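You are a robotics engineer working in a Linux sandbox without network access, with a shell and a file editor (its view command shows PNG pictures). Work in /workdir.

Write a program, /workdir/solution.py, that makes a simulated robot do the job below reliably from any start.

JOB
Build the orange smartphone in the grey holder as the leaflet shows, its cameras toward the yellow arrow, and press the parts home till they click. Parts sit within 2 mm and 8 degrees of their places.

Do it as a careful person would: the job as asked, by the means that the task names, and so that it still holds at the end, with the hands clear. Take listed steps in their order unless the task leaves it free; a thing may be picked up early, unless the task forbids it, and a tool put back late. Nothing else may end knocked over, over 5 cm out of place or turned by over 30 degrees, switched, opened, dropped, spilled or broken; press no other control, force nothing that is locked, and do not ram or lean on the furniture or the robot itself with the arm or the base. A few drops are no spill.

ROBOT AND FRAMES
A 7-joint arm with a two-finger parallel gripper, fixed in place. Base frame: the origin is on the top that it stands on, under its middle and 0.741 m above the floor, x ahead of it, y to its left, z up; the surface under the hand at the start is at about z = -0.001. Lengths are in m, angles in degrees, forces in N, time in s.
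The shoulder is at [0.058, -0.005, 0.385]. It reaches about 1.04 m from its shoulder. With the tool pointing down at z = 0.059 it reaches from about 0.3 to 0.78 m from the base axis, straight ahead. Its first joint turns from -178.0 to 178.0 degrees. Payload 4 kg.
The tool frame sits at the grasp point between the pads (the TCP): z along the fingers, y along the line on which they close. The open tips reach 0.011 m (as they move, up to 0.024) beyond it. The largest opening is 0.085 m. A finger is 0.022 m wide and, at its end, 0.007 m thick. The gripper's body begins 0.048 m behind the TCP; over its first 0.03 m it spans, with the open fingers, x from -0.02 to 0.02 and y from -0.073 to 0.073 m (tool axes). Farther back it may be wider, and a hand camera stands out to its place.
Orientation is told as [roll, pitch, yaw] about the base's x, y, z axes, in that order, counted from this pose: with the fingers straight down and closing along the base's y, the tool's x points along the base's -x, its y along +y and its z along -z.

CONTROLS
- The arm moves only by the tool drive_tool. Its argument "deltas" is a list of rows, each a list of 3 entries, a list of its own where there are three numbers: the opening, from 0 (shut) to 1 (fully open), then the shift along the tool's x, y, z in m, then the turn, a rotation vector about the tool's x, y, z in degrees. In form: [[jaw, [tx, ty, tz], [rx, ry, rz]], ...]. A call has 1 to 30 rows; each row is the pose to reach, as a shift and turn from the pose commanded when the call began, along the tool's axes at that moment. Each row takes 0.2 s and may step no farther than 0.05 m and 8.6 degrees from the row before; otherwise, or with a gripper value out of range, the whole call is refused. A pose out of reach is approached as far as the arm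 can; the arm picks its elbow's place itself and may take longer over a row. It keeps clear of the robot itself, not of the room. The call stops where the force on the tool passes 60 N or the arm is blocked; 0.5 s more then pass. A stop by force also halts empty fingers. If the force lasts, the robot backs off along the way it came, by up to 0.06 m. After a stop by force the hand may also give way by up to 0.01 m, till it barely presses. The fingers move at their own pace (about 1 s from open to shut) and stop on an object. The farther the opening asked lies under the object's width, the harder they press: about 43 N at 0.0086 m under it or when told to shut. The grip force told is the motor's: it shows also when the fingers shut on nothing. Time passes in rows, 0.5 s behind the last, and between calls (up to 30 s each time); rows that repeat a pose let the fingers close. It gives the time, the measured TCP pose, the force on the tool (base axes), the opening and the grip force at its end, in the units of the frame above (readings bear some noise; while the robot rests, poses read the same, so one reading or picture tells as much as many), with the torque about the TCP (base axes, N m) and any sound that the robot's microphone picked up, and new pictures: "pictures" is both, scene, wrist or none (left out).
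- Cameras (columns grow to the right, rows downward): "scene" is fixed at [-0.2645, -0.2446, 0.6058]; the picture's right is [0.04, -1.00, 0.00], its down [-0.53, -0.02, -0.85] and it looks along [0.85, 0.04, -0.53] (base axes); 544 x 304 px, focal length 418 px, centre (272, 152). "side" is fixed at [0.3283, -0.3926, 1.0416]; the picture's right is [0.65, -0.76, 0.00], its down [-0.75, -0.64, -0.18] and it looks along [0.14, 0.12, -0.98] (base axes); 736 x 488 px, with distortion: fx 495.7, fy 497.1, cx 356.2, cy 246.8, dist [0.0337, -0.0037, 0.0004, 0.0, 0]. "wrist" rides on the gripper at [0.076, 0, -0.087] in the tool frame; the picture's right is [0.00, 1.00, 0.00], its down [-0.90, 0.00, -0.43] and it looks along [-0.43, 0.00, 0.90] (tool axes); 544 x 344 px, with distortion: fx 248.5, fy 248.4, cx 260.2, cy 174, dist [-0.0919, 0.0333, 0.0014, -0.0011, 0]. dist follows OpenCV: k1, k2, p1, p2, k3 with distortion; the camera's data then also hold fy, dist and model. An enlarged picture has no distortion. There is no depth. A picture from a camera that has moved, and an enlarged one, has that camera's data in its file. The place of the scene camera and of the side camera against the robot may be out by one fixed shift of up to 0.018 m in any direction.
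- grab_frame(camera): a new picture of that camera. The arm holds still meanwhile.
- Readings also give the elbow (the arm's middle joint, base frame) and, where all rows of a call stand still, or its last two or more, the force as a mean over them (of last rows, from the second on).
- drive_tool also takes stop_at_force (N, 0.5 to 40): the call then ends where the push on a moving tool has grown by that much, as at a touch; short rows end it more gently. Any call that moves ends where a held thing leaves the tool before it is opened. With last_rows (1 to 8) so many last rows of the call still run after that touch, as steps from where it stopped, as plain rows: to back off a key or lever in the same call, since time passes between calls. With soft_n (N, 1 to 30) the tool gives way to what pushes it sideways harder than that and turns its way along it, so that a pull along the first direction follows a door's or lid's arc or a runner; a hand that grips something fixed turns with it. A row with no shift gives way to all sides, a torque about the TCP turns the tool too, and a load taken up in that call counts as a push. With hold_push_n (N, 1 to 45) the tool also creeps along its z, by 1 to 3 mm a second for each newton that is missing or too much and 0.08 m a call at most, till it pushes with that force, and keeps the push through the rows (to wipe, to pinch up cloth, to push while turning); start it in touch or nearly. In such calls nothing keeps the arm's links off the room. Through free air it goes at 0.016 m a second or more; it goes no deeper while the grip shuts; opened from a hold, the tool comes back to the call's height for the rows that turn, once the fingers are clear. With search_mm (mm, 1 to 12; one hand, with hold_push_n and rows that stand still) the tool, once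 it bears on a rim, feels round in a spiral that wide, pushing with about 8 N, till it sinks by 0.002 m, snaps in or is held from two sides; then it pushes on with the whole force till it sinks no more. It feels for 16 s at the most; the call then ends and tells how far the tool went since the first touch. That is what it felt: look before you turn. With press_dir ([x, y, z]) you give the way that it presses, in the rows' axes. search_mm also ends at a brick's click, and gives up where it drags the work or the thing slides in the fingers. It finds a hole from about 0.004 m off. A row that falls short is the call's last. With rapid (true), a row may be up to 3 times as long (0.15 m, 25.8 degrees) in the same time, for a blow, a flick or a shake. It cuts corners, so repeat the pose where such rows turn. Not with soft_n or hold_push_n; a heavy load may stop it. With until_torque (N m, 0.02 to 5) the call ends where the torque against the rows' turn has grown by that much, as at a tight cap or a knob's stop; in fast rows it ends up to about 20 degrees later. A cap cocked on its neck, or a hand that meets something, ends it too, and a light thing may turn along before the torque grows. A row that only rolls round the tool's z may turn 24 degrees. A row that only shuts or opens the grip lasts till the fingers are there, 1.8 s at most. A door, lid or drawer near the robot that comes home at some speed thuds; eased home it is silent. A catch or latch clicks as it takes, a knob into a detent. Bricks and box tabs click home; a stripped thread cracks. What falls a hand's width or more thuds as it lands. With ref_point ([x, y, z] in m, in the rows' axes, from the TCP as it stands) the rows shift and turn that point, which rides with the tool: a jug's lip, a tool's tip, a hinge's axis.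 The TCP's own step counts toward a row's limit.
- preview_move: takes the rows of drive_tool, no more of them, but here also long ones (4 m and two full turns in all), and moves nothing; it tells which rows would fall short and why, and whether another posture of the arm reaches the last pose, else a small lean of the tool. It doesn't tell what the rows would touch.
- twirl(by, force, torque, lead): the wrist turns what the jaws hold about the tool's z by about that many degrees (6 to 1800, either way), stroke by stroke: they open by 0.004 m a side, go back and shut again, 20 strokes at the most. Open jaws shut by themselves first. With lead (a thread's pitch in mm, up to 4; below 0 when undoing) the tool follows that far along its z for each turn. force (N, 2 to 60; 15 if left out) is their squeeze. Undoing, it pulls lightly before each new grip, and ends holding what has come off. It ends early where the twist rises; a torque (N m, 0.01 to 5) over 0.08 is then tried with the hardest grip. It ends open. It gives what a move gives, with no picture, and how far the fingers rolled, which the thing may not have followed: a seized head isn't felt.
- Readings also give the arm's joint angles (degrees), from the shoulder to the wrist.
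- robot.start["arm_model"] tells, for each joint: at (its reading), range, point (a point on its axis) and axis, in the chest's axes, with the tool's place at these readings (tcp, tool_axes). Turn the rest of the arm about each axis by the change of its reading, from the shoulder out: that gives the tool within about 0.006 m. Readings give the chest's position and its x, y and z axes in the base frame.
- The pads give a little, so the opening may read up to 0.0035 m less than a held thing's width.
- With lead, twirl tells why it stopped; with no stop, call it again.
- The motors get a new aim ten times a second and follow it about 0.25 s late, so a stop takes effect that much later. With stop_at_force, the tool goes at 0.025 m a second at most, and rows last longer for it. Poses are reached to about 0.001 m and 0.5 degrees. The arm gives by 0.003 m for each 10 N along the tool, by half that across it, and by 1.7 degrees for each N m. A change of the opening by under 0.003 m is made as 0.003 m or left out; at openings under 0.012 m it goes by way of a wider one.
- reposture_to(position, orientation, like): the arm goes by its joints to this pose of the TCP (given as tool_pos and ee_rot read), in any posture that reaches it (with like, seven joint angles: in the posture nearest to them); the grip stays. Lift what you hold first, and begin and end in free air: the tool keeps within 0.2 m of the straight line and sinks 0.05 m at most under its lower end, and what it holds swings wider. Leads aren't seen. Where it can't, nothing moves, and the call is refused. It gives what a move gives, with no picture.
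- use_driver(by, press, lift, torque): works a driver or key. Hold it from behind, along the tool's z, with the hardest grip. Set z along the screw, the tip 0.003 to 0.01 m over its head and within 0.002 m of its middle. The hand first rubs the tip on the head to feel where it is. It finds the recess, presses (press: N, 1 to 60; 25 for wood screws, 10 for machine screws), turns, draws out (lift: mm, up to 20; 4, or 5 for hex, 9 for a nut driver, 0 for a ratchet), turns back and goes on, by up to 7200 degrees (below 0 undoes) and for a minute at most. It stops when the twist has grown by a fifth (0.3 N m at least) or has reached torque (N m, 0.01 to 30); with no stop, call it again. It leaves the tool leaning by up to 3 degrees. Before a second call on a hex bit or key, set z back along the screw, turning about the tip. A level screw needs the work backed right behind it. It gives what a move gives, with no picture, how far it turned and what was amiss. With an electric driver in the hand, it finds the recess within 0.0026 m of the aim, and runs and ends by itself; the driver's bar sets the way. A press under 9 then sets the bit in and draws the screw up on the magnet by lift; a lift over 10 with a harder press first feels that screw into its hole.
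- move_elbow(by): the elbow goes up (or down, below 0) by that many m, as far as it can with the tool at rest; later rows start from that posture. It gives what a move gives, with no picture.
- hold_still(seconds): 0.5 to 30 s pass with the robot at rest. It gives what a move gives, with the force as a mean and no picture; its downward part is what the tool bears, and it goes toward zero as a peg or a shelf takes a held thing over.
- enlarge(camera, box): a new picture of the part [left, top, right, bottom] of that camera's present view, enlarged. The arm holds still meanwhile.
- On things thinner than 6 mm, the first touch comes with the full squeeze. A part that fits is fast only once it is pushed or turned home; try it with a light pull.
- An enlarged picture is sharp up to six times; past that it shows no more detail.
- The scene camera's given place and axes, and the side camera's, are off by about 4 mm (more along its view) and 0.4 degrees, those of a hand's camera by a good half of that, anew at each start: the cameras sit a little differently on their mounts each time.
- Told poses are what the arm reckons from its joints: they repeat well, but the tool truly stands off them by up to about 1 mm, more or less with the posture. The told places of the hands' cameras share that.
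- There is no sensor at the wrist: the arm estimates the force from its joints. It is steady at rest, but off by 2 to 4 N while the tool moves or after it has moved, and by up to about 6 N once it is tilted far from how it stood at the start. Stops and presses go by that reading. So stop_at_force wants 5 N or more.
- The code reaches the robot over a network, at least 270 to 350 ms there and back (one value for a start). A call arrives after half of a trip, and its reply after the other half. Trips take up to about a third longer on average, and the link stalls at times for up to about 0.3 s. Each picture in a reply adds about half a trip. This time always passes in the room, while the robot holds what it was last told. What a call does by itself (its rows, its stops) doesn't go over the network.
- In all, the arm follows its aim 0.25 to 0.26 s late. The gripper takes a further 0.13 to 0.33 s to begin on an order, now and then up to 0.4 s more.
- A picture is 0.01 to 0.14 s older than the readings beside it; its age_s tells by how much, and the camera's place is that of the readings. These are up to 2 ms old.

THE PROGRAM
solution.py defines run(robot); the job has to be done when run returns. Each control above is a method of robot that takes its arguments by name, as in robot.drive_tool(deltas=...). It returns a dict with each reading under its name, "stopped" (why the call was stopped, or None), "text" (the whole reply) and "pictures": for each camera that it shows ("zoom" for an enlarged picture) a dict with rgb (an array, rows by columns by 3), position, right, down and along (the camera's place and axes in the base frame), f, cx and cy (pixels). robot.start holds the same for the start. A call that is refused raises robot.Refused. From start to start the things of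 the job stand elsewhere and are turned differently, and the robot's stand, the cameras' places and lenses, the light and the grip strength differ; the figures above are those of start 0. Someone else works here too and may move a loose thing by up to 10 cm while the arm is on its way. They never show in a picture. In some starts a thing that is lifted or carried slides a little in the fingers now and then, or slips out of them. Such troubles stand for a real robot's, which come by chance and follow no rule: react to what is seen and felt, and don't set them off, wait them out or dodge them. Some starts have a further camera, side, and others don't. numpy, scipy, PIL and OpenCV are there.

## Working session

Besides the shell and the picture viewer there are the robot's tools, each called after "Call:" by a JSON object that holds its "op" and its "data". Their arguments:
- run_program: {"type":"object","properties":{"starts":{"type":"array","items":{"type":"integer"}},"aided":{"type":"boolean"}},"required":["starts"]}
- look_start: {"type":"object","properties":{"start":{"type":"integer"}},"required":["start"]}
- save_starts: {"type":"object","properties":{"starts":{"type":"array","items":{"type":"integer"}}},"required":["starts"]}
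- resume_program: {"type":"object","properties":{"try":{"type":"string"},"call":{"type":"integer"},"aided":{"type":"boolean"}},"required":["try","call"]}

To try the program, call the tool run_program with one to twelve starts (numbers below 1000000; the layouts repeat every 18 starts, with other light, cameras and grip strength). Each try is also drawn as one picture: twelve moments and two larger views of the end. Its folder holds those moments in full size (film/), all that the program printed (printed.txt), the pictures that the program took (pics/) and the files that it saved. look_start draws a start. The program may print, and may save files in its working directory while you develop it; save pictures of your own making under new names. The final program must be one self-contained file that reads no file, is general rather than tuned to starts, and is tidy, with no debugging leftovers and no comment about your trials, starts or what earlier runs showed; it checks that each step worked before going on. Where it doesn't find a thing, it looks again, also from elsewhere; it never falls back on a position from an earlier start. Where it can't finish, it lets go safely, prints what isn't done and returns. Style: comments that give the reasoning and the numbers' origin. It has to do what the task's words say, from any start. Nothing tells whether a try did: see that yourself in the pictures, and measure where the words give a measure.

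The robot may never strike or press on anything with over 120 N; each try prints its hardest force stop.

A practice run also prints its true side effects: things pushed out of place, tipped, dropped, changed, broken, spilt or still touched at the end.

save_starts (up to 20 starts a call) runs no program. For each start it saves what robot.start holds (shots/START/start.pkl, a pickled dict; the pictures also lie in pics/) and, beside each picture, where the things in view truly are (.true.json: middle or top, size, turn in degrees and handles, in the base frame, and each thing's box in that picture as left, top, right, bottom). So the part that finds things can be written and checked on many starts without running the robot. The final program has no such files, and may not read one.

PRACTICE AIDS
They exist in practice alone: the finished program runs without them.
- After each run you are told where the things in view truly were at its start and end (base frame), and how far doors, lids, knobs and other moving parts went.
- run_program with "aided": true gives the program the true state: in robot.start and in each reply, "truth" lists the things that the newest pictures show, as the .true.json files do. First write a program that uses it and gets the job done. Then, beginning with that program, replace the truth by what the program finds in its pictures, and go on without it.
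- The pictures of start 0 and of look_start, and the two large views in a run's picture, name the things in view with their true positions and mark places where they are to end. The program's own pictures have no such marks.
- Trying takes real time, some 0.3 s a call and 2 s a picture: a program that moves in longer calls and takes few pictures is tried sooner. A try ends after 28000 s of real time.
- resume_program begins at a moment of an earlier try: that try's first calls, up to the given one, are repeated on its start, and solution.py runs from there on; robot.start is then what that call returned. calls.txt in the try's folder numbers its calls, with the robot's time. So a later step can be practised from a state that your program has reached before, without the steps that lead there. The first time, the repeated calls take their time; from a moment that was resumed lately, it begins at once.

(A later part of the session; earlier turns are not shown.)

Call:
{"op": "run_program", "data": {"starts": [76,77,78,79,80,81,83,84,85,86,87,88], "aided": true}}

```text
start 76: the program ran to its end; ended at 3648 s after 1697 calls; force stops 0; side effects: ph battery is still touched; picture: runs/081_start76/film.png
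truly, at the start (base frame, m): small phone frame middle [0.199, -0.34, 0.006], turned -63.0 degrees; phone earpiece middle [0.346, -0.231, 0.006], turned -63.0 degrees; headphone jack middle [0.305, -0.151, 0.006], turned -63.0 degrees; sim reader middle [0.215, -0.249, 0.006], turned -63.0 degrees; memory card reader middle [0.194, -0.208, 0.006], turned -63.0 degrees; vibration motor middle [0.166, -0.274, 0.006], turned -63.0 degrees; phone loudspeaker middle [0.303, -0.548, 0.006], turned -85.0 degrees; rear camera middle [0.367, -0.272, 0.007], turned -63.0 degrees; front camera middle [0.325, -0.19, 0.006], turned -63.0 degrees; small main board middle [0.305, -0.283, 0.006], turned -63.0 degrees; large shield middle [0.273, -0.221, 0.006], turned -63.0 degrees; small shield middle [0.251, -0.176, 0.006], turned -63.0 degrees; charging port board middle [0.104, -0.263, 0.006], turned -63.0 degrees; small phone battery middle [0.229, -0.561, 0.007], turned -85.0 degrees; wide board bracket middle [0.248, -0.462, 0.001], turned 64.0 degrees; narrow antenna bracket middle [0.454, -0.556, 0.003], turned -85.0 degrees
truly, at the end (base frame, m): small phone frame middle [0.342, -0.428, 0.019], turned -83.0 degrees; phone earpiece middle [0.394, -0.42, 0.021], turned -83.0 degrees; headphone jack middle [0.394, -0.444, 0.022], turned -83.0 degrees; sim reader middle [0.35, -0.449, 0.021], turned -84.0 degrees; memory card reader middle [0.328, -0.451, 0.021], turned -81.0 degrees; vibration motor middle [0.313, -0.453, 0.021], turned -95.0 degrees; phone loudspeaker middle [0.294, -0.449, 0.022], turned -83.0 degrees; rear camera middle [0.39, -0.404, 0.022], turned -83.0 degrees; front camera middle [0.098, -0.415, -0.002], turned 150.0 degrees; small main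 board middle [0.373, -0.425, 0.021], turned -82.0 degrees; large shield middle [0.372, -0.414, 0.023], turned -82.0 degrees; small shield middle [0.375, -0.435, 0.023], turned -82.0 degrees; charging port board middle [0.291, -0.424, 0.022], turned -81.0 degrees; small phone battery middle [0.331, -0.424, 0.023], turned -83.0 degrees; wide board bracket middle [0.248, -0.462, 0.001], turned 64.0 degrees; narrow antenna bracket middle [0.454, -0.556, 0.003], turned -85.0 degrees
calls 1698 real 5400 cpu 1214

start 77: the program ran to its end; ended at 2602 s after 1170 calls; force stops 0; side effects: none; picture: runs/081_start77/film.png
truly, at the start (base frame, m): small phone frame middle [0.406, 0.135, 0.005], turned -123.0 degrees; phone earpiece middle [0.573, 0.062, 0.005], turned -123.0 degrees; headphone jack middle [0.622, 0.137, 0.006], turned -123.0 degrees; sim reader middle [0.493, 0.167, 0.005], turned -123.0 degrees; memory card reader middle [0.518, 0.206, 0.005], turned -123.0 degrees; vibration motor middle [0.447, 0.197, 0.005], turned -123.0 degrees; phone loudspeaker middle [0.268, -0.075, 0.006], turned -137.0 degrees; rear camera middle [0.548, 0.023, 0.006], turned -123.0 degrees; front camera middle [0.598, 0.1, 0.005], turned -123.0 degrees; small main board middle [0.508, 0.071, 0.005], turned -123.0 degrees; large shield middle [0.546, 0.13, 0.005], turned -123.0 degrees; small shield middle [0.573, 0.172, 0.005], turned -123.0 degrees; charging port board middle [0.425, 0.256, 0.006], turned -123.0 degrees; small phone battery middle [0.211, -0.025, 0.006], turned -137.0 degrees; wide board bracket middle [0.229, 0.088, -0.005], turned -169.0 degrees; narrow antenna bracket middle [0.354, -0.2, 0.003], turned -137.0 degrees
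truly, at the end (base frame, m): small phone frame middle [0.367, -0.024, 0.018], turned -133.0 degrees; phone earpiece middle [0.408, -0.059, 0.021], turned -133.0 degrees; headphone jack middle [0.389, -0.074, 0.021], turned -132.0 degrees; sim reader middle [0.357, -0.044, 0.02], turned -133.0 degrees; memory card reader middle [0.341, -0.029, 0.02], turned -133.0 degrees; phone loudspeaker middle [0.321, -0.001, 0.021], turned -134.0 degrees; rear camera middle [0.417, -0.046, 0.021], turned -134.0 degrees; small main board middle [0.39, -0.046, 0.02], turned -133.0 degrees; large shield middle [0.397, -0.038, 0.022], turned -133.0 degrees; small shield middle [0.383, -0.054, 0.022], turned -132.0 degrees; charging port board middle [0.338, 0.018, 0.021], turned -132.0 degrees; small phone battery middle [0.364, -0.012, 0.021], turned -133.0 degrees; wide board bracket middle [0.279, 0.036, 0.001], turned 179.0 degrees; narrow antenna bracket middle [0.331, 0.01, 0.022], turned -133.0 degrees; orange phone cover middle [0.367, -0.024, 0.023], turned -133.0 degrees; camera glass middle [0.417, -0.046, 0.028], turned -134.0 degrees
calls 1170 real 3543 cpu 561

start 78: the program ran to its end; ended at 2769 s after 1222 calls; force stops 0; side effects: none; picture: runs/081_start78/film.png
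truly, at the start (base frame, m): small phone frame middle [0.39, 0.209, 0.007], turned -122.0 degrees; phone earpiece middle [0.558, 0.138, 0.006], turned -122.0 degrees; headphone jack middle [0.606, 0.214, 0.007], turned -122.0 degrees; sim reader middle [0.476, 0.242, 0.006], turned -122.0 degrees; memory card reader middle [0.501, 0.281, 0.006], turned -122.0 degrees; vibration motor middle [0.43, 0.271, 0.006], turned -122.0 degrees; phone loudspeaker middle [0.302, -0.062, 0.007], turned -124.0 degrees; rear camera middle [0.533, 0.099, 0.007], turned -122.0 degrees; front camera middle [0.583, 0.177, 0.007], turned -122.0 degrees; small main board middle [0.492, 0.146, 0.006], turned -122.0 degrees; large shield middle [0.53, 0.205, 0.006], turned -122.0 degrees; small shield middle [0.557, 0.248, 0.006], turned -122.0 degrees; charging port board middle [0.408, 0.33, 0.007], turned -122.0 degrees; small phone battery middle [0.236, -0.026, 0.007], turned -124.0 degrees; wide board bracket middle [0.403, -0.065, 0.001], turned 4.0 degrees; narrow antenna bracket middle [0.414, -0.164, 0.004], turned -124.0 degrees
truly, at the end (base frame, m): small phone frame middle [0.382, 0.036, 0.02], turned -124.0 degrees; phone earpiece middle [0.427, 0.008, 0.022], turned -125.0 degrees; headphone jack middle [0.411, -0.01, 0.022], turned -124.0 degrees; sim reader middle [0.375, 0.015, 0.022], turned -124.0 degrees; memory card reader middle [0.357, 0.028, 0.022], turned 56.0 degrees; phone loudspeaker middle [0.332, 0.052, 0.022], turned -124.0 degrees; rear camera middle [0.434, 0.022, 0.023], turned -125.0 degrees; front camera middle [0.419, -0.004, 0.022], turned -126.0 degrees; small main board middle [0.408, 0.018, 0.021], turned -125.0 degrees; large shield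 middle [0.414, 0.027, 0.024], turned -124.0 degrees; small shield middle [0.402, 0.009, 0.024], turned -125.0 degrees; charging port board middle [0.347, 0.073, 0.022], turned -123.0 degrees; small phone battery middle [0.377, 0.047, 0.022], turned -124.0 degrees; wide board bracket middle [0.408, 0.018, 0.024], turned 56.0 degrees; narrow antenna bracket middle [0.341, 0.064, 0.024], turned -124.0 degrees; orange phone cover middle [0.382, 0.036, 0.024], turned -124.0 degrees
calls 1222 real 3533 cpu 484

start 79: the program ran to its end; ended at 2829 s after 1275 calls; force stops 0; side effects: none; picture: runs/081_start79/film.png
truly, at the start (base frame, m): small phone frame middle [0.394, -0.125, 0.005], turned -54.0 degrees; phone earpiece middle [0.522, 0.006, 0.005], turned -54.0 degrees; headphone jack middle [0.468, 0.078, 0.005], turned -54.0 degrees; sim reader middle [0.395, -0.033, 0.005], turned -54.0 degrees; memory card reader middle [0.368, 0.004, 0.005], turned -54.0 degrees; vibration motor middle [0.351, -0.066, 0.005], turned -54.0 degrees; phone loudspeaker middle [0.596, -0.332, 0.005], turned -55.0 degrees; rear camera middle [0.549, -0.031, 0.006], turned -54.0 degrees; front camera middle [0.494, 0.043, 0.005], turned -54.0 degrees; small main board middle [0.49, -0.052, 0.004], turned -54.0 degrees; large shield middle [0.448, 0.004, 0.004], turned -54.0 degrees; small shield middle [0.419, 0.044, 0.004], turned -54.0 degrees; charging port board middle [0.288, -0.065, 0.005], turned -54.0 degrees; small phone battery middle [0.539, -0.38, 0.005], turned -55.0 degrees; wide board bracket middle [0.453, -0.272, -0.006], turned -25.0 degrees; narrow antenna bracket middle [0.732, -0.263, 0.002], turned -55.0 degrees
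truly, at the end (base frame, m): small phone frame middle [0.592, -0.188, 0.018], turned -44.0 degrees; phone earpiece middle [0.627, -0.149, 0.02], turned -44.0 degrees; headphone jack middle [0.642, -0.168, 0.021], turned -44.0 degrees; sim reader middle [0.611, -0.198, 0.02], turned -44.0 degrees; memory card reader middle [0.595, -0.214, 0.02], turned -44.0 degrees; vibration motor middle [0.584, -0.226, 0.02], turned -37.0 degrees; phone loudspeaker middle [0.567, -0.234, 0.021], turned -44.0 degrees; rear camera middle [0.614, -0.139, 0.021], turned -44.0 degrees; front camera middle [0.637, -0.159, 0.021], turned -134.0 degrees; small main board middle [0.614, -0.166, 0.02], turned -45.0 degrees; large shield middle [0.606, -0.158, 0.022], turned -44.0 degrees; small shield middle [0.621, -0.174, 0.022], turned -44.0 degrees; charging port board middle [0.549, -0.217, 0.021], turned -44.0 degrees; small phone battery middle [0.58, -0.191, 0.021], turned -44.0 degrees; wide board bracket middle [0.614, -0.166, 0.022], turned -45.0 degrees; narrow antenna bracket middle [0.557, -0.224, 0.022], turned -44.0 degrees
calls 1275 real 3828 cpu 600

start 80: the program ran to its end; ended at 4042 s after 2095 calls; force stops 0; side effects: none; picture: runs/081_start80/film.png
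truly, at the start (base frame, m): small phone frame middle [0.406, 0.128, 0.009], turned -6.0 degrees; phone earpiece middle [0.397, 0.31, 0.009], turned -6.0 degrees; headphone jack middle [0.307, 0.32, 0.009], turned -6.0 degrees; sim reader middle [0.339, 0.191, 0.009], turned -6.0 degrees; memory card reader middle [0.293, 0.196, 0.009], turned -6.0 degrees; vibration motor middle [0.333, 0.136, 0.009], turned -6.0 degrees; phone loudspeaker middle [0.71, 0.199, 0.009], turned 12.0 degrees; rear camera middle [0.442, 0.305, 0.01], turned -6.0 degrees; front camera middle [0.351, 0.315, 0.009], turned -6.0 degrees; small main board middle [0.418, 0.247, 0.009], turned -6.0 degrees; large shield middle [0.348, 0.255, 0.009], turned -6.0 degrees; small shield middle [0.298, 0.261, 0.009], turned -6.0 degrees; charging port board middle [0.289, 0.091, 0.009], turned -6.0 degrees; small phone battery middle [0.732, 0.127, 0.01], turned 12.0 degrees; wide board bracket middle [0.506, 0.365, -0.001], turned -110.0 degrees; narrow antenna bracket middle [0.701, 0.351, 0.006], turned 12.0 degrees
truly, at the end (base frame, m): small phone frame middle [0.576, 0.286, 0.022], turned 3.0 degrees; phone earpiece middle [0.571, 0.338, 0.024], turned 3.0 degrees; headphone jack middle [0.595, 0.337, 0.025], turned 3.0 degrees; sim reader middle [0.596, 0.292, 0.024], turned 3.0 degrees; memory card reader middle [0.597, 0.271, 0.024], turned 3.0 degrees; vibration motor middle [0.598, 0.255, 0.024], turned 5.0 degrees; phone loudspeaker middle [0.593, 0.237, 0.025], turned 3.0 degrees; rear camera middle [0.555, 0.336, 0.025], turned 3.0 degrees; front camera middle [0.585, 0.339, 0.025], turned 5.0 degrees; small main board middle [0.574, 0.317, 0.024], turned 2.0 degrees;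 large shield middle [0.564, 0.317, 0.026], turned 1.0 degrees; small shield middle [0.585, 0.318, 0.026], turned 3.0 degrees; charging port board middle [0.568, 0.235, 0.025], turned 4.0 degrees; small phone battery middle [0.57, 0.275, 0.025], turned 2.0 degrees; wide board bracket middle [0.574, 0.317, 0.026], turned -178.0 degrees; narrow antenna bracket middle [0.578, 0.236, 0.026], turned 3.0 degrees
calls 2096 real 5400 cpu 1145

start 81: the program ran to its end; ended at 3384 s after 1628 calls; force stops 0; side effects: none; picture: runs/081_start81/film.png
truly, at the start (base frame, m): small phone frame middle [0.449, 0.058, 0.011], turned -137.0 degrees; phone earpiece middle [0.595, -0.052, 0.011], turned -137.0 degrees; headphone jack middle [0.66, 0.01, 0.011], turned -137.0 degrees; sim reader middle [0.541, 0.069, 0.011], turned -137.0 degrees; memory card reader middle [0.574, 0.1, 0.011], turned -137.0 degrees; vibration motor middle [0.503, 0.109, 0.011], turned -137.0 degrees; phone loudspeaker middle [0.254, -0.109, 0.011], turned -128.0 degrees; rear camera middle [0.561, -0.084, 0.012], turned -137.0 degrees; front camera middle [0.628, -0.021, 0.011], turned -137.0 degrees; small main board middle [0.533, -0.028, 0.011], turned -137.0 degrees; large shield middle [0.584, 0.02, 0.011], turned -137.0 degrees; small shield middle [0.62, 0.055, 0.011], turned -137.0 degrees; charging port board middle [0.496, 0.171, 0.011], turned -137.0 degrees; small phone battery middle [0.19, -0.069, 0.012], turned -128.0 degrees; wide board bracket middle [0.462, -0.058, 0.008], turned 90.0 degrees; narrow antenna bracket middle [0.359, -0.218, 0.008], turned -128.0 degrees
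truly, at the end (base frame, m): small phone frame middle [0.385, -0.069, 0.024], turned -136.0 degrees; phone earpiece middle [0.423, -0.105, 0.026], turned -137.0 degrees; headphone jack middle [0.404, -0.12, 0.027], turned -137.0 degrees; sim reader middle [0.374, -0.087, 0.026], turned -136.0 degrees; memory card reader middle [0.404, 0.24, 0.0], turned -80.0 degrees; vibration motor middle [0.348, -0.059, 0.026], turned -137.0 degrees; phone loudspeaker middle [0.34, -0.042, 0.027], turned -136.0 degrees; rear camera middle [0.434, -0.093, 0.027], turned -137.0 degrees; front camera middle [0.413, -0.115, 0.027], turned -136.0 degrees; small main board middle [0.407, -0.091, 0.026], turned -137.0 degrees; large shield middle [0.415, -0.084, 0.028], turned -136.0 degrees; small shield middle [0.399, -0.099, 0.028], turned -137.0 degrees; charging port board middle [0.359, -0.025, 0.027], turned -135.0 degrees; small phone battery middle [0.383, -0.056, 0.027], turned -137.0 degrees; wide board bracket middle [0.407, -0.091, 0.029], turned 43.0 degrees; narrow antenna bracket middle [0.351, -0.033, 0.028], turned -136.0 degrees
calls 1628 real 4136 cpu 611

start 83: the program ran to its end; ended at 3902 s after 2255 calls; force stops 0; side effects: ph top bracket is still touched; picture: runs/081_start83/film.png
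truly, at the start (base frame, m): small phone frame middle [0.187, -0.353, 0.006], turned -69.0 degrees; phone earpiece middle [0.345, -0.261, 0.006], turned -69.0 degrees; headphone jack middle [0.313, -0.177, 0.006], turned -69.0 degrees; sim reader middle [0.212, -0.264, 0.006], turned -69.0 degrees; memory card reader middle [0.196, -0.221, 0.006], turned -69.0 degrees; vibration motor middle [0.161, -0.283, 0.006], turned -69.0 degrees; phone loudspeaker middle [0.217, -0.581, 0.006], turned -89.0 degrees; rear camera middle [0.361, -0.304, 0.007], turned -69.0 degrees; front camera middle [0.328, -0.218, 0.006], turned -69.0 degrees; small main board middle [0.299, -0.308, 0.005], turned -69.0 degrees; large shield middle [0.274, -0.243, 0.005], turned -69.0 degrees; small shield middle [0.256, -0.196, 0.005], turned -69.0 degrees; charging port board middle [0.101, -0.266, 0.006], turned -69.0 degrees; small phone battery middle [0.142, -0.59, 0.006], turned -89.0 degrees; wide board bracket middle [0.34, -0.354, -0.003], turned 31.0 degrees; narrow antenna bracket middle [0.367, -0.599, 0.003], turned -89.0 degrees
truly, at the end (base frame, m): small phone frame middle [0.299, -0.474, 0.019], turned -90.0 degrees; phone earpiece middle [0.351, -0.472, 0.021], turned -90.0 degrees; headphone jack middle [0.349, -0.496, 0.021], turned -90.0 degrees; sim reader middle [0.304, -0.495, 0.021], turned -89.0 degrees; memory card reader middle [0.283, -0.495, 0.021], turned -90.0 degrees; vibration motor middle [0.266, -0.496, 0.021], turned -12.0 degrees; phone loudspeaker middle [0.249, -0.489, 0.021], turned -90.0 degrees; rear camera middle [0.35, -0.456, 0.022], turned -90.0 degrees; front camera middle [0.352, -0.486, 0.021], turned -91.0 degrees; small main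 board middle [0.33, -0.474, 0.021], turned -90.0 degrees; large shield middle [0.33, -0.464, 0.023], turned -90.0 degrees; small shield middle [0.33, -0.485, 0.023], turned -91.0 degrees; charging port board middle [0.249, -0.464, 0.022], turned -89.0 degrees; small phone battery middle [0.288, -0.468, 0.022], turned -90.0 degrees; wide board bracket middle [0.33, -0.475, 0.024], turned 89.0 degrees; narrow antenna bracket middle [0.367, -0.599, 0.003], turned -89.0 degrees
calls 2256 real 5401 cpu 1096

start 84: the program ran to its end; ended at 1761 s after 875 calls; force stops 0; side effects: none; picture: runs/081_start84/film.png
truly, at the start (base frame, m): small phone frame middle [0.293, 0.1, 0.004], turned -136.0 degrees; phone earpiece middle [0.44, -0.008, 0.004], turned -136.0 degrees; headphone jack middle [0.505, 0.055, 0.004], turned -136.0 degrees; sim reader middle [0.384, 0.112, 0.004], turned -136.0 degrees; memory card reader middle [0.417, 0.144, 0.004], turned -136.0 degrees; phone loudspeaker middle [0.213, -0.181, 0.004], turned -136.0 degrees; rear camera middle [0.408, -0.04, 0.005], turned -136.0 degrees; front camera middle [0.473, 0.024, 0.004], turned -136.0 degrees; small main board middle [0.378, 0.015, 0.004], turned -136.0 degrees; large shield middle [0.429, 0.064, 0.004], turned -136.0 degrees; small shield middle [0.464, 0.099, 0.004], turned -136.0 degrees; charging port board middle [0.338, 0.214, 0.004], turned -136.0 degrees; small phone battery middle [0.156, -0.132, 0.005], turned -136.0 degrees; wide board bracket middle [0.156, -0.385, 0.0], turned 174.0 degrees; narrow antenna bracket middle [0.302, -0.303, 0.001], turned -136.0 degrees; orange phone cover middle [0.133, -0.375, -0.005], turned -152.0 degrees
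truly, at the end (base frame, m): small phone frame middle [0.331, -0.125, 0.017], turned -137.0 degrees; phone earpiece middle [0.369, -0.163, 0.019], turned -138.0 degrees; headphone jack middle [0.349, -0.177, 0.02], turned -137.0 degrees; sim reader middle [0.32, -0.144, 0.019], turned -137.0 degrees; memory card reader middle [0.305, -0.128, 0.019], turned -137.0 degrees; phone loudspeaker middle [0.286, -0.099, 0.02], turned -137.0 degrees; rear camera middle [0.379, -0.15, 0.02], turned -137.0 degrees; small main board middle [0.353, -0.148, 0.019], turned -138.0 degrees; large shield middle [0.361, -0.141, 0.021], turned -139.0 degrees; small shield middle [0.345, -0.156, 0.021], turned -139.0 degrees; charging port board middle [0.305, -0.081, 0.02], turned -136.0 degrees; small phone battery middle [0.329, -0.113, 0.02], turned -137.0 degrees; wide board bracket middle [0.353, -0.148, 0.021], turned 43.0 degrees; narrow antenna bracket middle [0.298, -0.089, 0.021], turned -137.0 degrees; orange phone cover middle [0.331, -0.125, 0.022], turned -137.0 degrees; camera glass middle [0.379, -0.15, 0.026], turned -138.0 degrees
calls 875 real 2007 cpu 165

start 85: the program ran to its end; ended at 2284 s after 1060 calls; force stops 0; side effects: none; picture: runs/081_start85/film.png
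truly, at the start (base frame, m): small phone frame middle [0.378, 0.108, 0.012], turned -112.0 degrees; phone earpiece middle [0.556, 0.069, 0.012], turned -112.0 degrees; headphone jack middle [0.59, 0.152, 0.012], turned -112.0 degrees; sim reader middle [0.457, 0.156, 0.012], turned -112.0 degrees; memory card reader middle [0.474, 0.199, 0.012], turned -112.0 degrees; vibration motor middle [0.406, 0.176, 0.012], turned -112.0 degrees; phone loudspeaker middle [0.289, -0.111, 0.012], turned -125.0 degrees; rear camera middle [0.539, 0.026, 0.012], turned -112.0 degrees; front camera middle [0.573, 0.111, 0.012], turned -112.0 degrees; small main board middle [0.49, 0.065, 0.011], turned -112.0 degrees; large shield middle [0.516, 0.13, 0.011], turned -112.0 degrees; small shield middle [0.535, 0.176, 0.011], turned -112.0 degrees; charging port board middle [0.373, 0.23, 0.012], turned -112.0 degrees; small phone battery middle [0.224, -0.074, 0.012], turned -125.0 degrees; wide board bracket middle [0.301, -0.327, 0.001], turned 101.0 degrees; narrow antenna bracket middle [0.4, -0.214, 0.009], turned -125.0 degrees
truly, at the end (base frame, m): small phone frame middle [0.374, -0.039, 0.025], turned -126.0 degrees; phone earpiece middle [0.418, -0.069, 0.027], turned -126.0 degrees; headphone jack middle [0.402, -0.086, 0.027], turned -127.0 degrees; sim reader middle [0.367, -0.06, 0.027], turned -125.0 degrees; memory card reader middle [0.349, -0.047, 0.027], turned -127.0 degrees; vibration motor middle [0.336, -0.038, 0.027], turned -126.0 degrees; phone loudspeaker middle [0.324, -0.022, 0.027], turned -126.0 degrees; rear camera middle [0.426, -0.054, 0.028], turned -126.0 degrees; front camera middle [0.41, -0.08, 0.027], turned -126.0 degrees; small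 main board middle [0.399, -0.058, 0.027], turned -126.0 degrees; large shield middle [0.406, -0.049, 0.029], turned -125.0 degrees; small shield middle [0.393, -0.067, 0.029], turned -126.0 degrees; charging port board middle [0.339, -0.002, 0.028], turned -125.0 degrees; small phone battery middle [0.369, -0.028, 0.028], turned -126.0 degrees; wide board bracket middle [0.399, -0.058, 0.029], turned 54.0 degrees; narrow antenna bracket middle [0.334, -0.01, 0.029], turned -126.0 degrees
calls 1060 real 2797 cpu 312

start 86: the program ran to its end; ended at 3702 s after 1623 calls; force stops 1, the hardest at 70 N; side effects: none; picture: runs/081_start86/film.png
truly, at the start (base frame, m): small phone frame middle [0.363, 0.162, 0.013], turned -136.0 degrees; phone earpiece middle [0.509, 0.053, 0.013], turned -136.0 degrees; headphone jack middle [0.574, 0.116, 0.013], turned -136.0 degrees; sim reader middle [0.454, 0.174, 0.012], turned -136.0 degrees; memory card reader middle [0.487, 0.206, 0.012], turned -136.0 degrees; vibration motor middle [0.416, 0.213, 0.013], turned -136.0 degrees; phone loudspeaker middle [0.252, -0.123, 0.013], turned -136.0 degrees; rear camera middle [0.476, 0.021, 0.013], turned -136.0 degrees; front camera middle [0.543, 0.085, 0.013], turned -136.0 degrees; small main board middle [0.448, 0.077, 0.012], turned -136.0 degrees; large shield middle [0.498, 0.125, 0.012], turned -136.0 degrees; small shield middle [0.534, 0.16, 0.012], turned -136.0 degrees; charging port board middle [0.409, 0.276, 0.013], turned -136.0 degrees; small phone battery middle [0.195, -0.074, 0.013], turned -136.0 degrees; wide board bracket middle [0.162, 0.08, 0.002], turned -120.0 degrees; narrow antenna bracket middle [0.34, -0.247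, 0.01], turned -136.0 degrees
truly, at the end (base frame, m): small phone frame middle [0.36, -0.035, 0.026], turned -133.0 degrees; phone earpiece middle [0.4, -0.07, 0.028], turned -133.0 degrees; headphone jack middle [0.381, -0.085, 0.028], turned -133.0 degrees; sim reader middle [0.454, 0.174, 0.012], turned -136.0 degrees; memory card reader middle [0.487, 0.206, 0.012], turned -136.0 degrees; phone loudspeaker middle [0.252, -0.123, 0.013], turned -136.0 degrees; rear camera middle [0.415, -0.037, 0.016], turned -78.0 degrees; front camera middle [0.39, -0.08, 0.028], turned -134.0 degrees; small main board middle [0.448, 0.077, 0.012], turned -136.0 degrees; large shield middle [0.498, 0.125, 0.012], turned -136.0 degrees; small shield middle [0.534, 0.16, 0.012], turned -136.0 degrees; charging port board middle [0.409, 0.276, 0.013], turned -136.0 degrees; small phone battery middle [0.195, -0.074, 0.013], turned -136.0 degrees; wide board bracket middle [0.162, 0.08, 0.002], turned -120.0 degrees; narrow antenna bracket middle [0.34, -0.247, 0.01], turned -136.0 degrees; orange phone cover middle [0.255, -0.391, 0.004], turned 116.0 degrees
calls 1624 real 5400 cpu 1369

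start 87: the program ran to its end; ended at 2106 s after 1011 calls; force stops 0; side effects: none; picture: runs/081_start87/film.png
truly, at the start (base frame, m): small phone frame middle [0.348, 0.265, 0.008], turned -116.0 degrees; phone earpiece middle [0.523, 0.213, 0.008], turned -116.0 degrees; headphone jack middle [0.563, 0.294, 0.009], turned -116.0 degrees; sim reader middle [0.43, 0.307, 0.008], turned -116.0 degrees; memory card reader middle [0.45, 0.349, 0.008], turned -116.0 degrees; vibration motor middle [0.381, 0.332, 0.008], turned -116.0 degrees; phone loudspeaker middle [0.271, -0.003, 0.009], turned -121.0 degrees; rear camera middle [0.503, 0.172, 0.009], turned -116.0 degrees; front camera middle [0.543, 0.254, 0.009], turned -116.0 degrees; small main board middle [0.457, 0.214, 0.008], turned -116.0 degrees; large shield middle [0.488, 0.277, 0.008], turned -116.0 degrees; small shield middle [0.51, 0.322, 0.008], turned -116.0 degrees; charging port board middle [0.353, 0.388, 0.009], turned -116.0 degrees; small phone battery middle [0.204, 0.03, 0.009], turned -121.0 degrees; wide board bracket middle [0.28, -0.215, 0.002], turned 92.0 degrees; narrow antenna bracket middle [0.388, -0.1, 0.006], turned -121.0 degrees
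truly, at the end (base frame, m): small phone frame middle [0.384, 0.074, 0.021], turned -121.0 degrees; phone earpiece middle [0.431, 0.048, 0.024], turned -121.0 degrees; headphone jack middle [0.416, 0.029, 0.024], turned -121.0 degrees; sim reader middle [0.379, 0.053, 0.024], turned -121.0 degrees; memory card reader middle [0.36, 0.064, 0.024], turned -121.0 degrees; vibration motor middle [0.346, 0.072, 0.024], turned -122.0 degrees; phone loudspeaker middle [0.333, 0.087, 0.024], turned -121.0 degrees; rear camera middle [0.437, 0.063, 0.025], turned -120.0 degrees; front camera middle [0.423, 0.036, 0.024], turned -121.0 degrees; small main board middle [0.411, 0.058, 0.023], turned -121.0 degrees; large shield middle [0.417, 0.067, 0.025], turned -121.0 degrees; small shield middle [0.405, 0.048, 0.025], turned -121.0 degrees; charging port board middle [0.347, 0.109, 0.024], turned -121.0 degrees; small phone battery middle [0.379, 0.085, 0.024], turned -121.0 degrees; wide board bracket middle [0.411, 0.058, 0.026], turned 59.0 degrees; narrow antenna bracket middle [0.342, 0.1, 0.026], turned -121.0 degrees
calls 1011 real 2701 cpu 349

start 88: the program ran to its end; ended at 2919 s after 1005 calls; force stops 0; side effects: none; picture: runs/081_start88/film.png
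truly, at the start (base frame, m): small phone frame middle [0.444, 0.192, 0.005], turned 10.0 degrees; phone earpiece middle [0.384, 0.365, 0.004], turned 10.0 degrees; headphone jack middle [0.296, 0.349, 0.005], turned 10.0 degrees; sim reader middle [0.362, 0.234, 0.004], turned 10.0 degrees; memory card reader middle [0.317, 0.226, 0.004], turned 10.0 degrees; vibration motor middle [0.371, 0.18, 0.004], turned 10.0 degrees; phone loudspeaker middle [0.696, 0.191, 0.005], turned -1.0 degrees; rear camera middle [0.43, 0.372, 0.005], turned 10.0 degrees; small main board middle [0.422, 0.31, 0.004], turned 10.0 degrees; large shield middle [0.353, 0.298, 0.004], turned 10.0 degrees; small shield middle [0.304, 0.29, 0.004], turned 10.0 degrees; charging port board middle [0.342, 0.124, 0.005], turned 10.0 degrees; small phone battery middle [0.702, 0.116, 0.005], turned -1.0 degrees; wide board bracket middle [0.918, 0.349, -0.006], turned 29.0 degrees; narrow antenna bracket middle [0.721, 0.341, 0.002], turned -1.0 degrees; orange phone cover middle [0.877, 0.239, -0.004], turned 23.0 degrees
truly, at the end (base frame, m): small phone frame middle [0.591, 0.264, 0.018], turned -2.0 degrees; phone earpiece middle [0.384, 0.365, 0.004], turned 10.0 degrees; headphone jack middle [0.612, 0.341, 0.005], turned -137.0 degrees; sim reader middle [0.362, 0.234, 0.004], turned 10.0 degrees; memory card reader middle [0.317, 0.226, 0.004], turned 10.0 degrees; vibration motor middle [0.371, 0.18, 0.004], turned 10.0 degrees; phone loudspeaker middle [0.696, 0.191, 0.005], turned -1.0 degrees; rear camera middle [0.43, 0.372, 0.005], turned 10.0 degrees; front camera middle [0.339, 0.357, 0.005], turned 10.0 degrees; small main board middle [0.422, 0.31, 0.004], turned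 10.0 degrees; large shield middle [0.353, 0.298, 0.004], turned 10.0 degrees; small shield middle [0.304, 0.29, 0.004], turned 10.0 degrees; charging port board middle [0.342, 0.124, 0.005], turned 10.0 degrees; small phone battery middle [0.702, 0.116, 0.005], turned -1.0 degrees; wide board bracket middle [0.918, 0.349, -0.006], turned 29.0 degrees; narrow antenna bracket middle [0.721, 0.341, 0.002], turned -1.0 degrees
calls 1006 real 5403 cpu 1793
```

```bash
cd /workdir; ls runs | tail -20; cat dev/cfg.json; python3 dev/s.py 081 -q | cut -c1-260 | head -150
```

```text
065_start68
065_start69
065_start70
065_start71
065_start72
065_start73
065_start74
065_start76
081_start76
081_start77
081_start78
081_start79
081_start80
081_start81
081_start83
081_start84
081_start85
081_start86
081_start87
081_start88
{"tries":14,"real":5400,"calls":2400,"skip":true,"drop":0.35}
081_start76 SURVEY@5[] z0.1 z-1.5 SURVEY@121[]
155 headphone: (y90) DROP !forced
234 front cam: (y180) DROP !forced
246 front cam: S@273 (y90) back@275 (y90 aside'tip0')
286 front cam: (y90 L65 aside'tip-57') !front camera is not where it was
292 front cam: !front camera is not in sight
385 front cam: !front camera is not in sight
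474 front cam: !front camera is not in sight
562 front cam: !front camera is not in sight
652 front cam: !front camera is not in sight
740 front cam: !front camera is not in sight
830 front cam: !front camera is not in sight
922 front cam: !front camera is not in sight
1015 front cam: !front camera is not in sight
1106 front cam: !front camera is not in sight
1194 front cam: !front camera is not in sight
1284 front cam: !SKIP
1487 main boar: (y90) DROP !forced
1498 main boar: S@1502 tilt6@1504 (y-90 s6 aside'tip6') tilt6@1508 (y-90 s6 aside'tip6')
1642 battery: (y-90) DROP !forced
1657 battery: S@1661 [-1.5 1.7 -1] z0.1 NUDGE [.5 -.2 -1] z-0.0 NUDGE [.2 .4 -1] z-0.1 snap@17 pop@0 z-0.2 NUDGE ~0.7 [-.0 -.0 0] z0.1 !                                                        ^^^^^^^^^^ !calls 1698 real 5400 cpu 1214
081_start77 SURVEY@10[] z0.7 z-0.2 SURVEY@89[]
89 frame: (y-90) DROP !forced
103 frame: S@235 (y-90)
275 headphone: (y-90) DROP !forced
372 front cam: (y-90) DROP !forced
412 rear came: (y180) DROP !forced
442 vibration: (y180) DROP !forced
475 memory ca: (y-90) DROP !forced
667 small shi: (y90) DROP !forced
678 small shi: S@686 (y90 s-6) !fingers missed small shield
695 small shi: (y0 s3) tilt64@697 !hand met something
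709 small shi: tilt28@711 (y0 s6 aside'tip-25') tilt27@716 (y0 s6 aside'tip-25') !fingers missed small shield
727 small shi: (y0 s3) z2.5 DRAG S@740 (y0 s3) [-1.6 -.6 -1] z0.4 NUDGE [.7 -.0 1] z-0.0 snap@14
803 battery: (y-90 s-8 L-20 aside'tip-20') DROP !forced
856 wide brac: (y0 L-12) DROP !forced
867 wide brac: S@904 (y0 s8 L-8) back@906 !arm does not get to its aim
911 wide brac: !arm does not get to its aim
916 wide brac: !arm does not get to its aim
921 wide brac: !arm does not get to its aim
926 wide brac: !arm does not get to its aim
931 wide brac: !arm does not get to its aim
936 wide brac: !arm does not get to its aim
941 wide brac: !arm does not get to its aim
948 wide brac: !arm does not get to its aim
953 wide brac: !arm does not get to its aim
958 wide brac: !arm does not get to its aim
963 wide brac: !arm does not get to its aim
968 wide brac: !arm does not get to its aim
973 wide brac: !SKIP
1051 orange co: (y-90) DROP !forced
1136 camera gl: (y-90) DROP !forced
1153 camera gl: S@1157 [-.1 -.1 -1] snap@0/touch z-1.1 !T end VERDICT [('orange cover', None), ('fingerprint sensor', None), ('camera glass', None)] !The phone is built. !calls 1170 real 3543 cpu 561
081_start78 SURVEY@10[] z-1.2 z-7.4 SURVEY@160[]
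338 memory ca: (y90) DROP !forced
350 memory ca: S@358 back@360 z0.6 DRAG S@369 (y-90) !memory card reader is not where it was
375 memory ca: S@379 (y-90) back@381 (y-90 s3 aside'tip0')
392 memory ca: (y-90 s6 L65 aside'tip-57') back@394 (y90 s6 L65 aside'tip-57') !arm stopped in row 6: held thing left tool; comman
404 memory ca: S@409 (y90) back@411 (y90 aside'tip0')
423 memory ca: (y90 s6 L65 aside'tip-57') back@425 (y90 s6 L65 aside'tip-57') !fingers missed memory card reader
433 memory ca: (y90 s6 L65 aside'tip-57') back@435 (y90 s6 L65 aside'tip-57') !fingers missed memory card reader
442 memory ca: SURVEY@513[] (y90 s6 L65 aside'tip-57') back@519 (y90 s-3 L65 aside'tip-57')
537 memory ca: (y-90) back@539 (y90 s6 L65 aside'tip-57') back@545 (y90 s6 L65 aside'tip-57') !fingers missed memory card reader
552 memory ca: (y90 s6 L65 aside'tip-57') back@557 (y90 s6 L65 aside'tip-57') !arm does not get to its aim
641 charging : (y-90) DROP !forced
733 main boar: (y-90) DROP !forced
745 main boar: S@750 (y180 s6) tilt15@752 (y180 s6 aside'tip-15') tilt15@756 (y180 s6 aside'tip-15')
837 small shi: (y-90) DROP !forced
885 battery: (y90 s16 L12) [-.3 .8 -0] z-0.0 NUDGE [-.1 -.1 0] z-0.0 snap@14
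926 wide brac: (y90) tilt18@928 (y90 s3 aside'tip-18') tilt18@932 (y90 s3 aside'tip-17')
976 narrow br: (y-90 d5) ~0.7 [.1 .2 -2] z-0.2 NUDGE [-.2 -.0 0] z-0.0 snap@20 ~0.7 [.5 .1 -0] z-1.5 [.5 .1 0] z-1.3 ~0.7 [.8 -.4 0] z-0.6 NUDGE [.8 -.4 0] z-0.7 NUDGE [.1 -.1 0] z-1.6 [-.1 .1 -0] z-1.5 ~1.1 [.2 .3 0] z-1.6
1078 orange co: (y-90) !fingers missed orange cover
1091 orange co: (y-90 s22) !orange cover is not where it was
1175 camera gl: (y-90) [.0 -.6 -0] z-0.0 snap@12 !T end VERDICT [('orange cover', None), ('fingerprint sensor', None), ('camera glass', None)] !The phone is built. !calls 1222 real 3533 cpu 484
081_start79 SURVEY@7[] z1.3 z-2.0 SURVEY@86[]
204 front cam: (y90) DROP !forced
217 front cam: (y0) !front camera is not where it was
227 front cam: S@333 (y0) !front camera is not where it was
340 front cam: S@346 (y0 s10) !front camera is not where it was
352 front cam: S@364 (y0) back@366 (y0 aside'tip0')
378 front cam: (y0 L65 aside'tip-57') back@383 (y-90 L65 aside'tip-57')
395 front cam: (y-90) back@397 (y-90 aside'tip0')
408 front cam: (y-90 L65 aside'tip-57') back@413 (y-90 L65 aside'tip-57')
428 front cam: (y-90) tilt90@430 (y-90 s-6 aside'tip55') tilt84@434 (y-90 s-6 aside'tip55')
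478 rear came: (y0) ~0.9 DROP !forced
509 vibration: (y-90) DROP !forced
960 orange co: (y90 s44 L30 aside'tip30')
1047 camera gl: (y90) !arm stopped in row 6: held thing left tool; comman
1059 camera gl: S@1064 (y90) back@1066 (y90 aside'tip0') !fingers missed camera glass
1075 camera gl: (y180 aside'tip0') back@1077 (y180 aside'tip0') !fingers missed camera glass
1083 camera gl: (y180 aside'tip0') back@1085 (y180 aside'tip0') !fingers missed camera glass
1092 camera gl: (y-90 aside'tip0') back@1094 (y-90 aside'tip0') z2.1 DRAG S@1104 (y-90) back@1106 (y-90 aside'tip0') !fingers missed camera glass
1123 camera gl: (y180 s-6 aside'tip0') back@1125 (y90 aside'tip0') back@1127 (y90 aside'tip0') !fingers missed camera glass
1135 camera gl: (y0 s12 aside'tip0') back@1138 (y0 s12 aside'tip0') !fingers missed camera glass
1146 camera gl: (y90 aside'tip0') back@1149 (y90 aside'tip0') z3.7 DRAG S@1158 (y90) back@1160 (y90 aside'tip0') !fingers missed camera glass
1172 camera gl: (y180 aside'tip0') back@1174 (y180 aside'tip0') !fingers missed camera glass
1183 camera gl: (y180 aside'tip0') back@1185 (y180 aside'tip0') !fingers missed camera glass
1193 camera gl: (y-90 aside'tip0') back@1195 (y-90 aside'tip0') z4.1 DRAG S@1205 (y-90) back@1207 (y-90 aside'tip0') !fingers missed camera glass
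1226 camera gl: (y0 aside'tip0') back@1228 (y0 aside'tip0') !fingers missed camera glass
1235 camera gl: (y0 aside'tip0') back@1237 (y0 aside'tip0') !fingers missed camera glass
1247 camera gl: (y90 aside'tip0') back@1250 (y90 s-3 aside'tip0') z4.8 DRAG S@1259 (y90) back@1261 (y90 aside'tip0') !fingers missed camera glass
1269 camera gl: !SKIP !T end VERDICT [('orange cover', None), ('fingerprint sensor', None)] !The phone is built. !calls 1275 real 3828 cpu 600
081_start80 SURVEY@8[] z0.1 z-4.5 SURVEY@101[]
233 rear came: (y90) DROP !forced
321 memory ca: (y-90) DROP !forced
537 large shi: (y-90) ~0.9 DROP !forced
565 small shi: (y-90) !small shield does not lie flat at its seat
664 wide brac: (y-90) DROP !forced
699 narrow br: (y-90 s-6 L8) [.2 .3 2] z-0.2 NUDGE [.4 .2 0] z-0.3 snap@15 ~0.9 [.2 -.1 0] z-1.7 [.2 .1 1] z-1.7 [-.1 -.5 0] z-1.8 [-.6 .0 -0] z-1.8 [.1 .5 -0] z-2.0
789 orange co: (y90 L50 aside'tip50')
837 fingerpri: (y180 s-6 L4) DROP !forced
852 fingerpri: S@966 !arm does not get to its aim
971 fingerpri: !arm does not get to its aim
976 fingerpri: !arm does not get to its aim
981 fingerpri: !arm does not get to its aim
986 fingerpri: !arm does not get to its aim
991 fingerpri: !arm does not get to its aim
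998 fingerpri: !arm does not get to its aim
1003 fingerpri: !arm does not get to its aim
1008 fingerpri: !arm does not get to its aim
1013 fingerpri: !arm does not get to its aim
1018 fingerpri: !arm does not get to its aim
1023 fingerpri: !arm does not get to its aim
1028 fingerpri: !arm does not get to its aim
1033 fingerpri: !SKIP
1033 camera gl: (y180) ~1.1 ~0.8 [-2.5 -2.0 1] z-0.2 NUDGE [-2.5 -2.0 -1] z-0.2 NUDGE [-.1 -3.2 -3] !camera glass does not go home as it lies
1083 camera gl: (y180) !fingers missed camera glass
1093 camera gl: !camera glass is not where it was
1100 camera gl: !camera glass is not in sight
1237 camera gl: !camera glass is not in sight
1362 camera gl: !camera glass is not in sight
1487 camera gl: !camera glass is not in sight
1620 camera gl: !camera glass is not in sight
1747 camera gl: !camera glass is not in sight
1879 camera gl: !camera glass is not in sight
2014 camera gl: !                                                        ^^^^^^^^^^ !calls 2096 real 5400 cpu 1145
081_start81 SURVEY@10[] z0.1 z-7.3 SURVEY@79[]
79 frame: (y-90) DROP !forced
90 frame: S@94 [-5.0 -3.3 1] z2.9 NUDGE [-.0 1.9 -0] z-0.6 NUDGE [-.1 1.0 -0] z-1.5
117 headphone: (y180 d2) DROP !forced
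129 headphone: S@133 [-.4 -.1 8] z0.3 NUDGE [.4 -.1 -1] z-1.8
258 vibration: (y180 d1) DROP !forced
290 memory ca: (y-90 s-3 d3) DROP !forced
301 memory ca: S@306 (y90 s13) back@309 (y-90 s-13 aside'tip0') back@311 (y-90 s-13 aside'tip0')
321 memory ca: (y-90 s6 L65 aside'tip-57') back@323 (y-90 s6 L65 aside'tip-57') !fingers missed memory card reader
341 memory ca: (y-90 s6 L65 aside'tip-57') back@343 (y-90 s6 L65 aside'tip-57') !fingers missed memory card reader
361 memory ca: SURVEY@418[] (y-90 s6 L65 aside'tip-57') back@421 (y-90 s6 L65 aside'tip-57') !fingers missed memory card reader
439 memory ca: (y-90 s6 L65 aside'tip-57') back@441 (y-90 s6 L65 aside'tip-57') z0.3 DRAG S@450 (y-90) back@452 (y-90 s6 L65 aside'tip-57') back@454 !fingers missed memory card reader
472 memory ca: (y-90 s6 L65 aside'tip-57') back@474 (y-90 s6 L65 aside'tip-57') !fingers missed memory card reader
492 memory ca: SURVEY@550[] (y-90 s6 L65 aside'tip-57') back@553 (y-90 s6 L65 aside'tip-57') !fingers missed memory card reader
```

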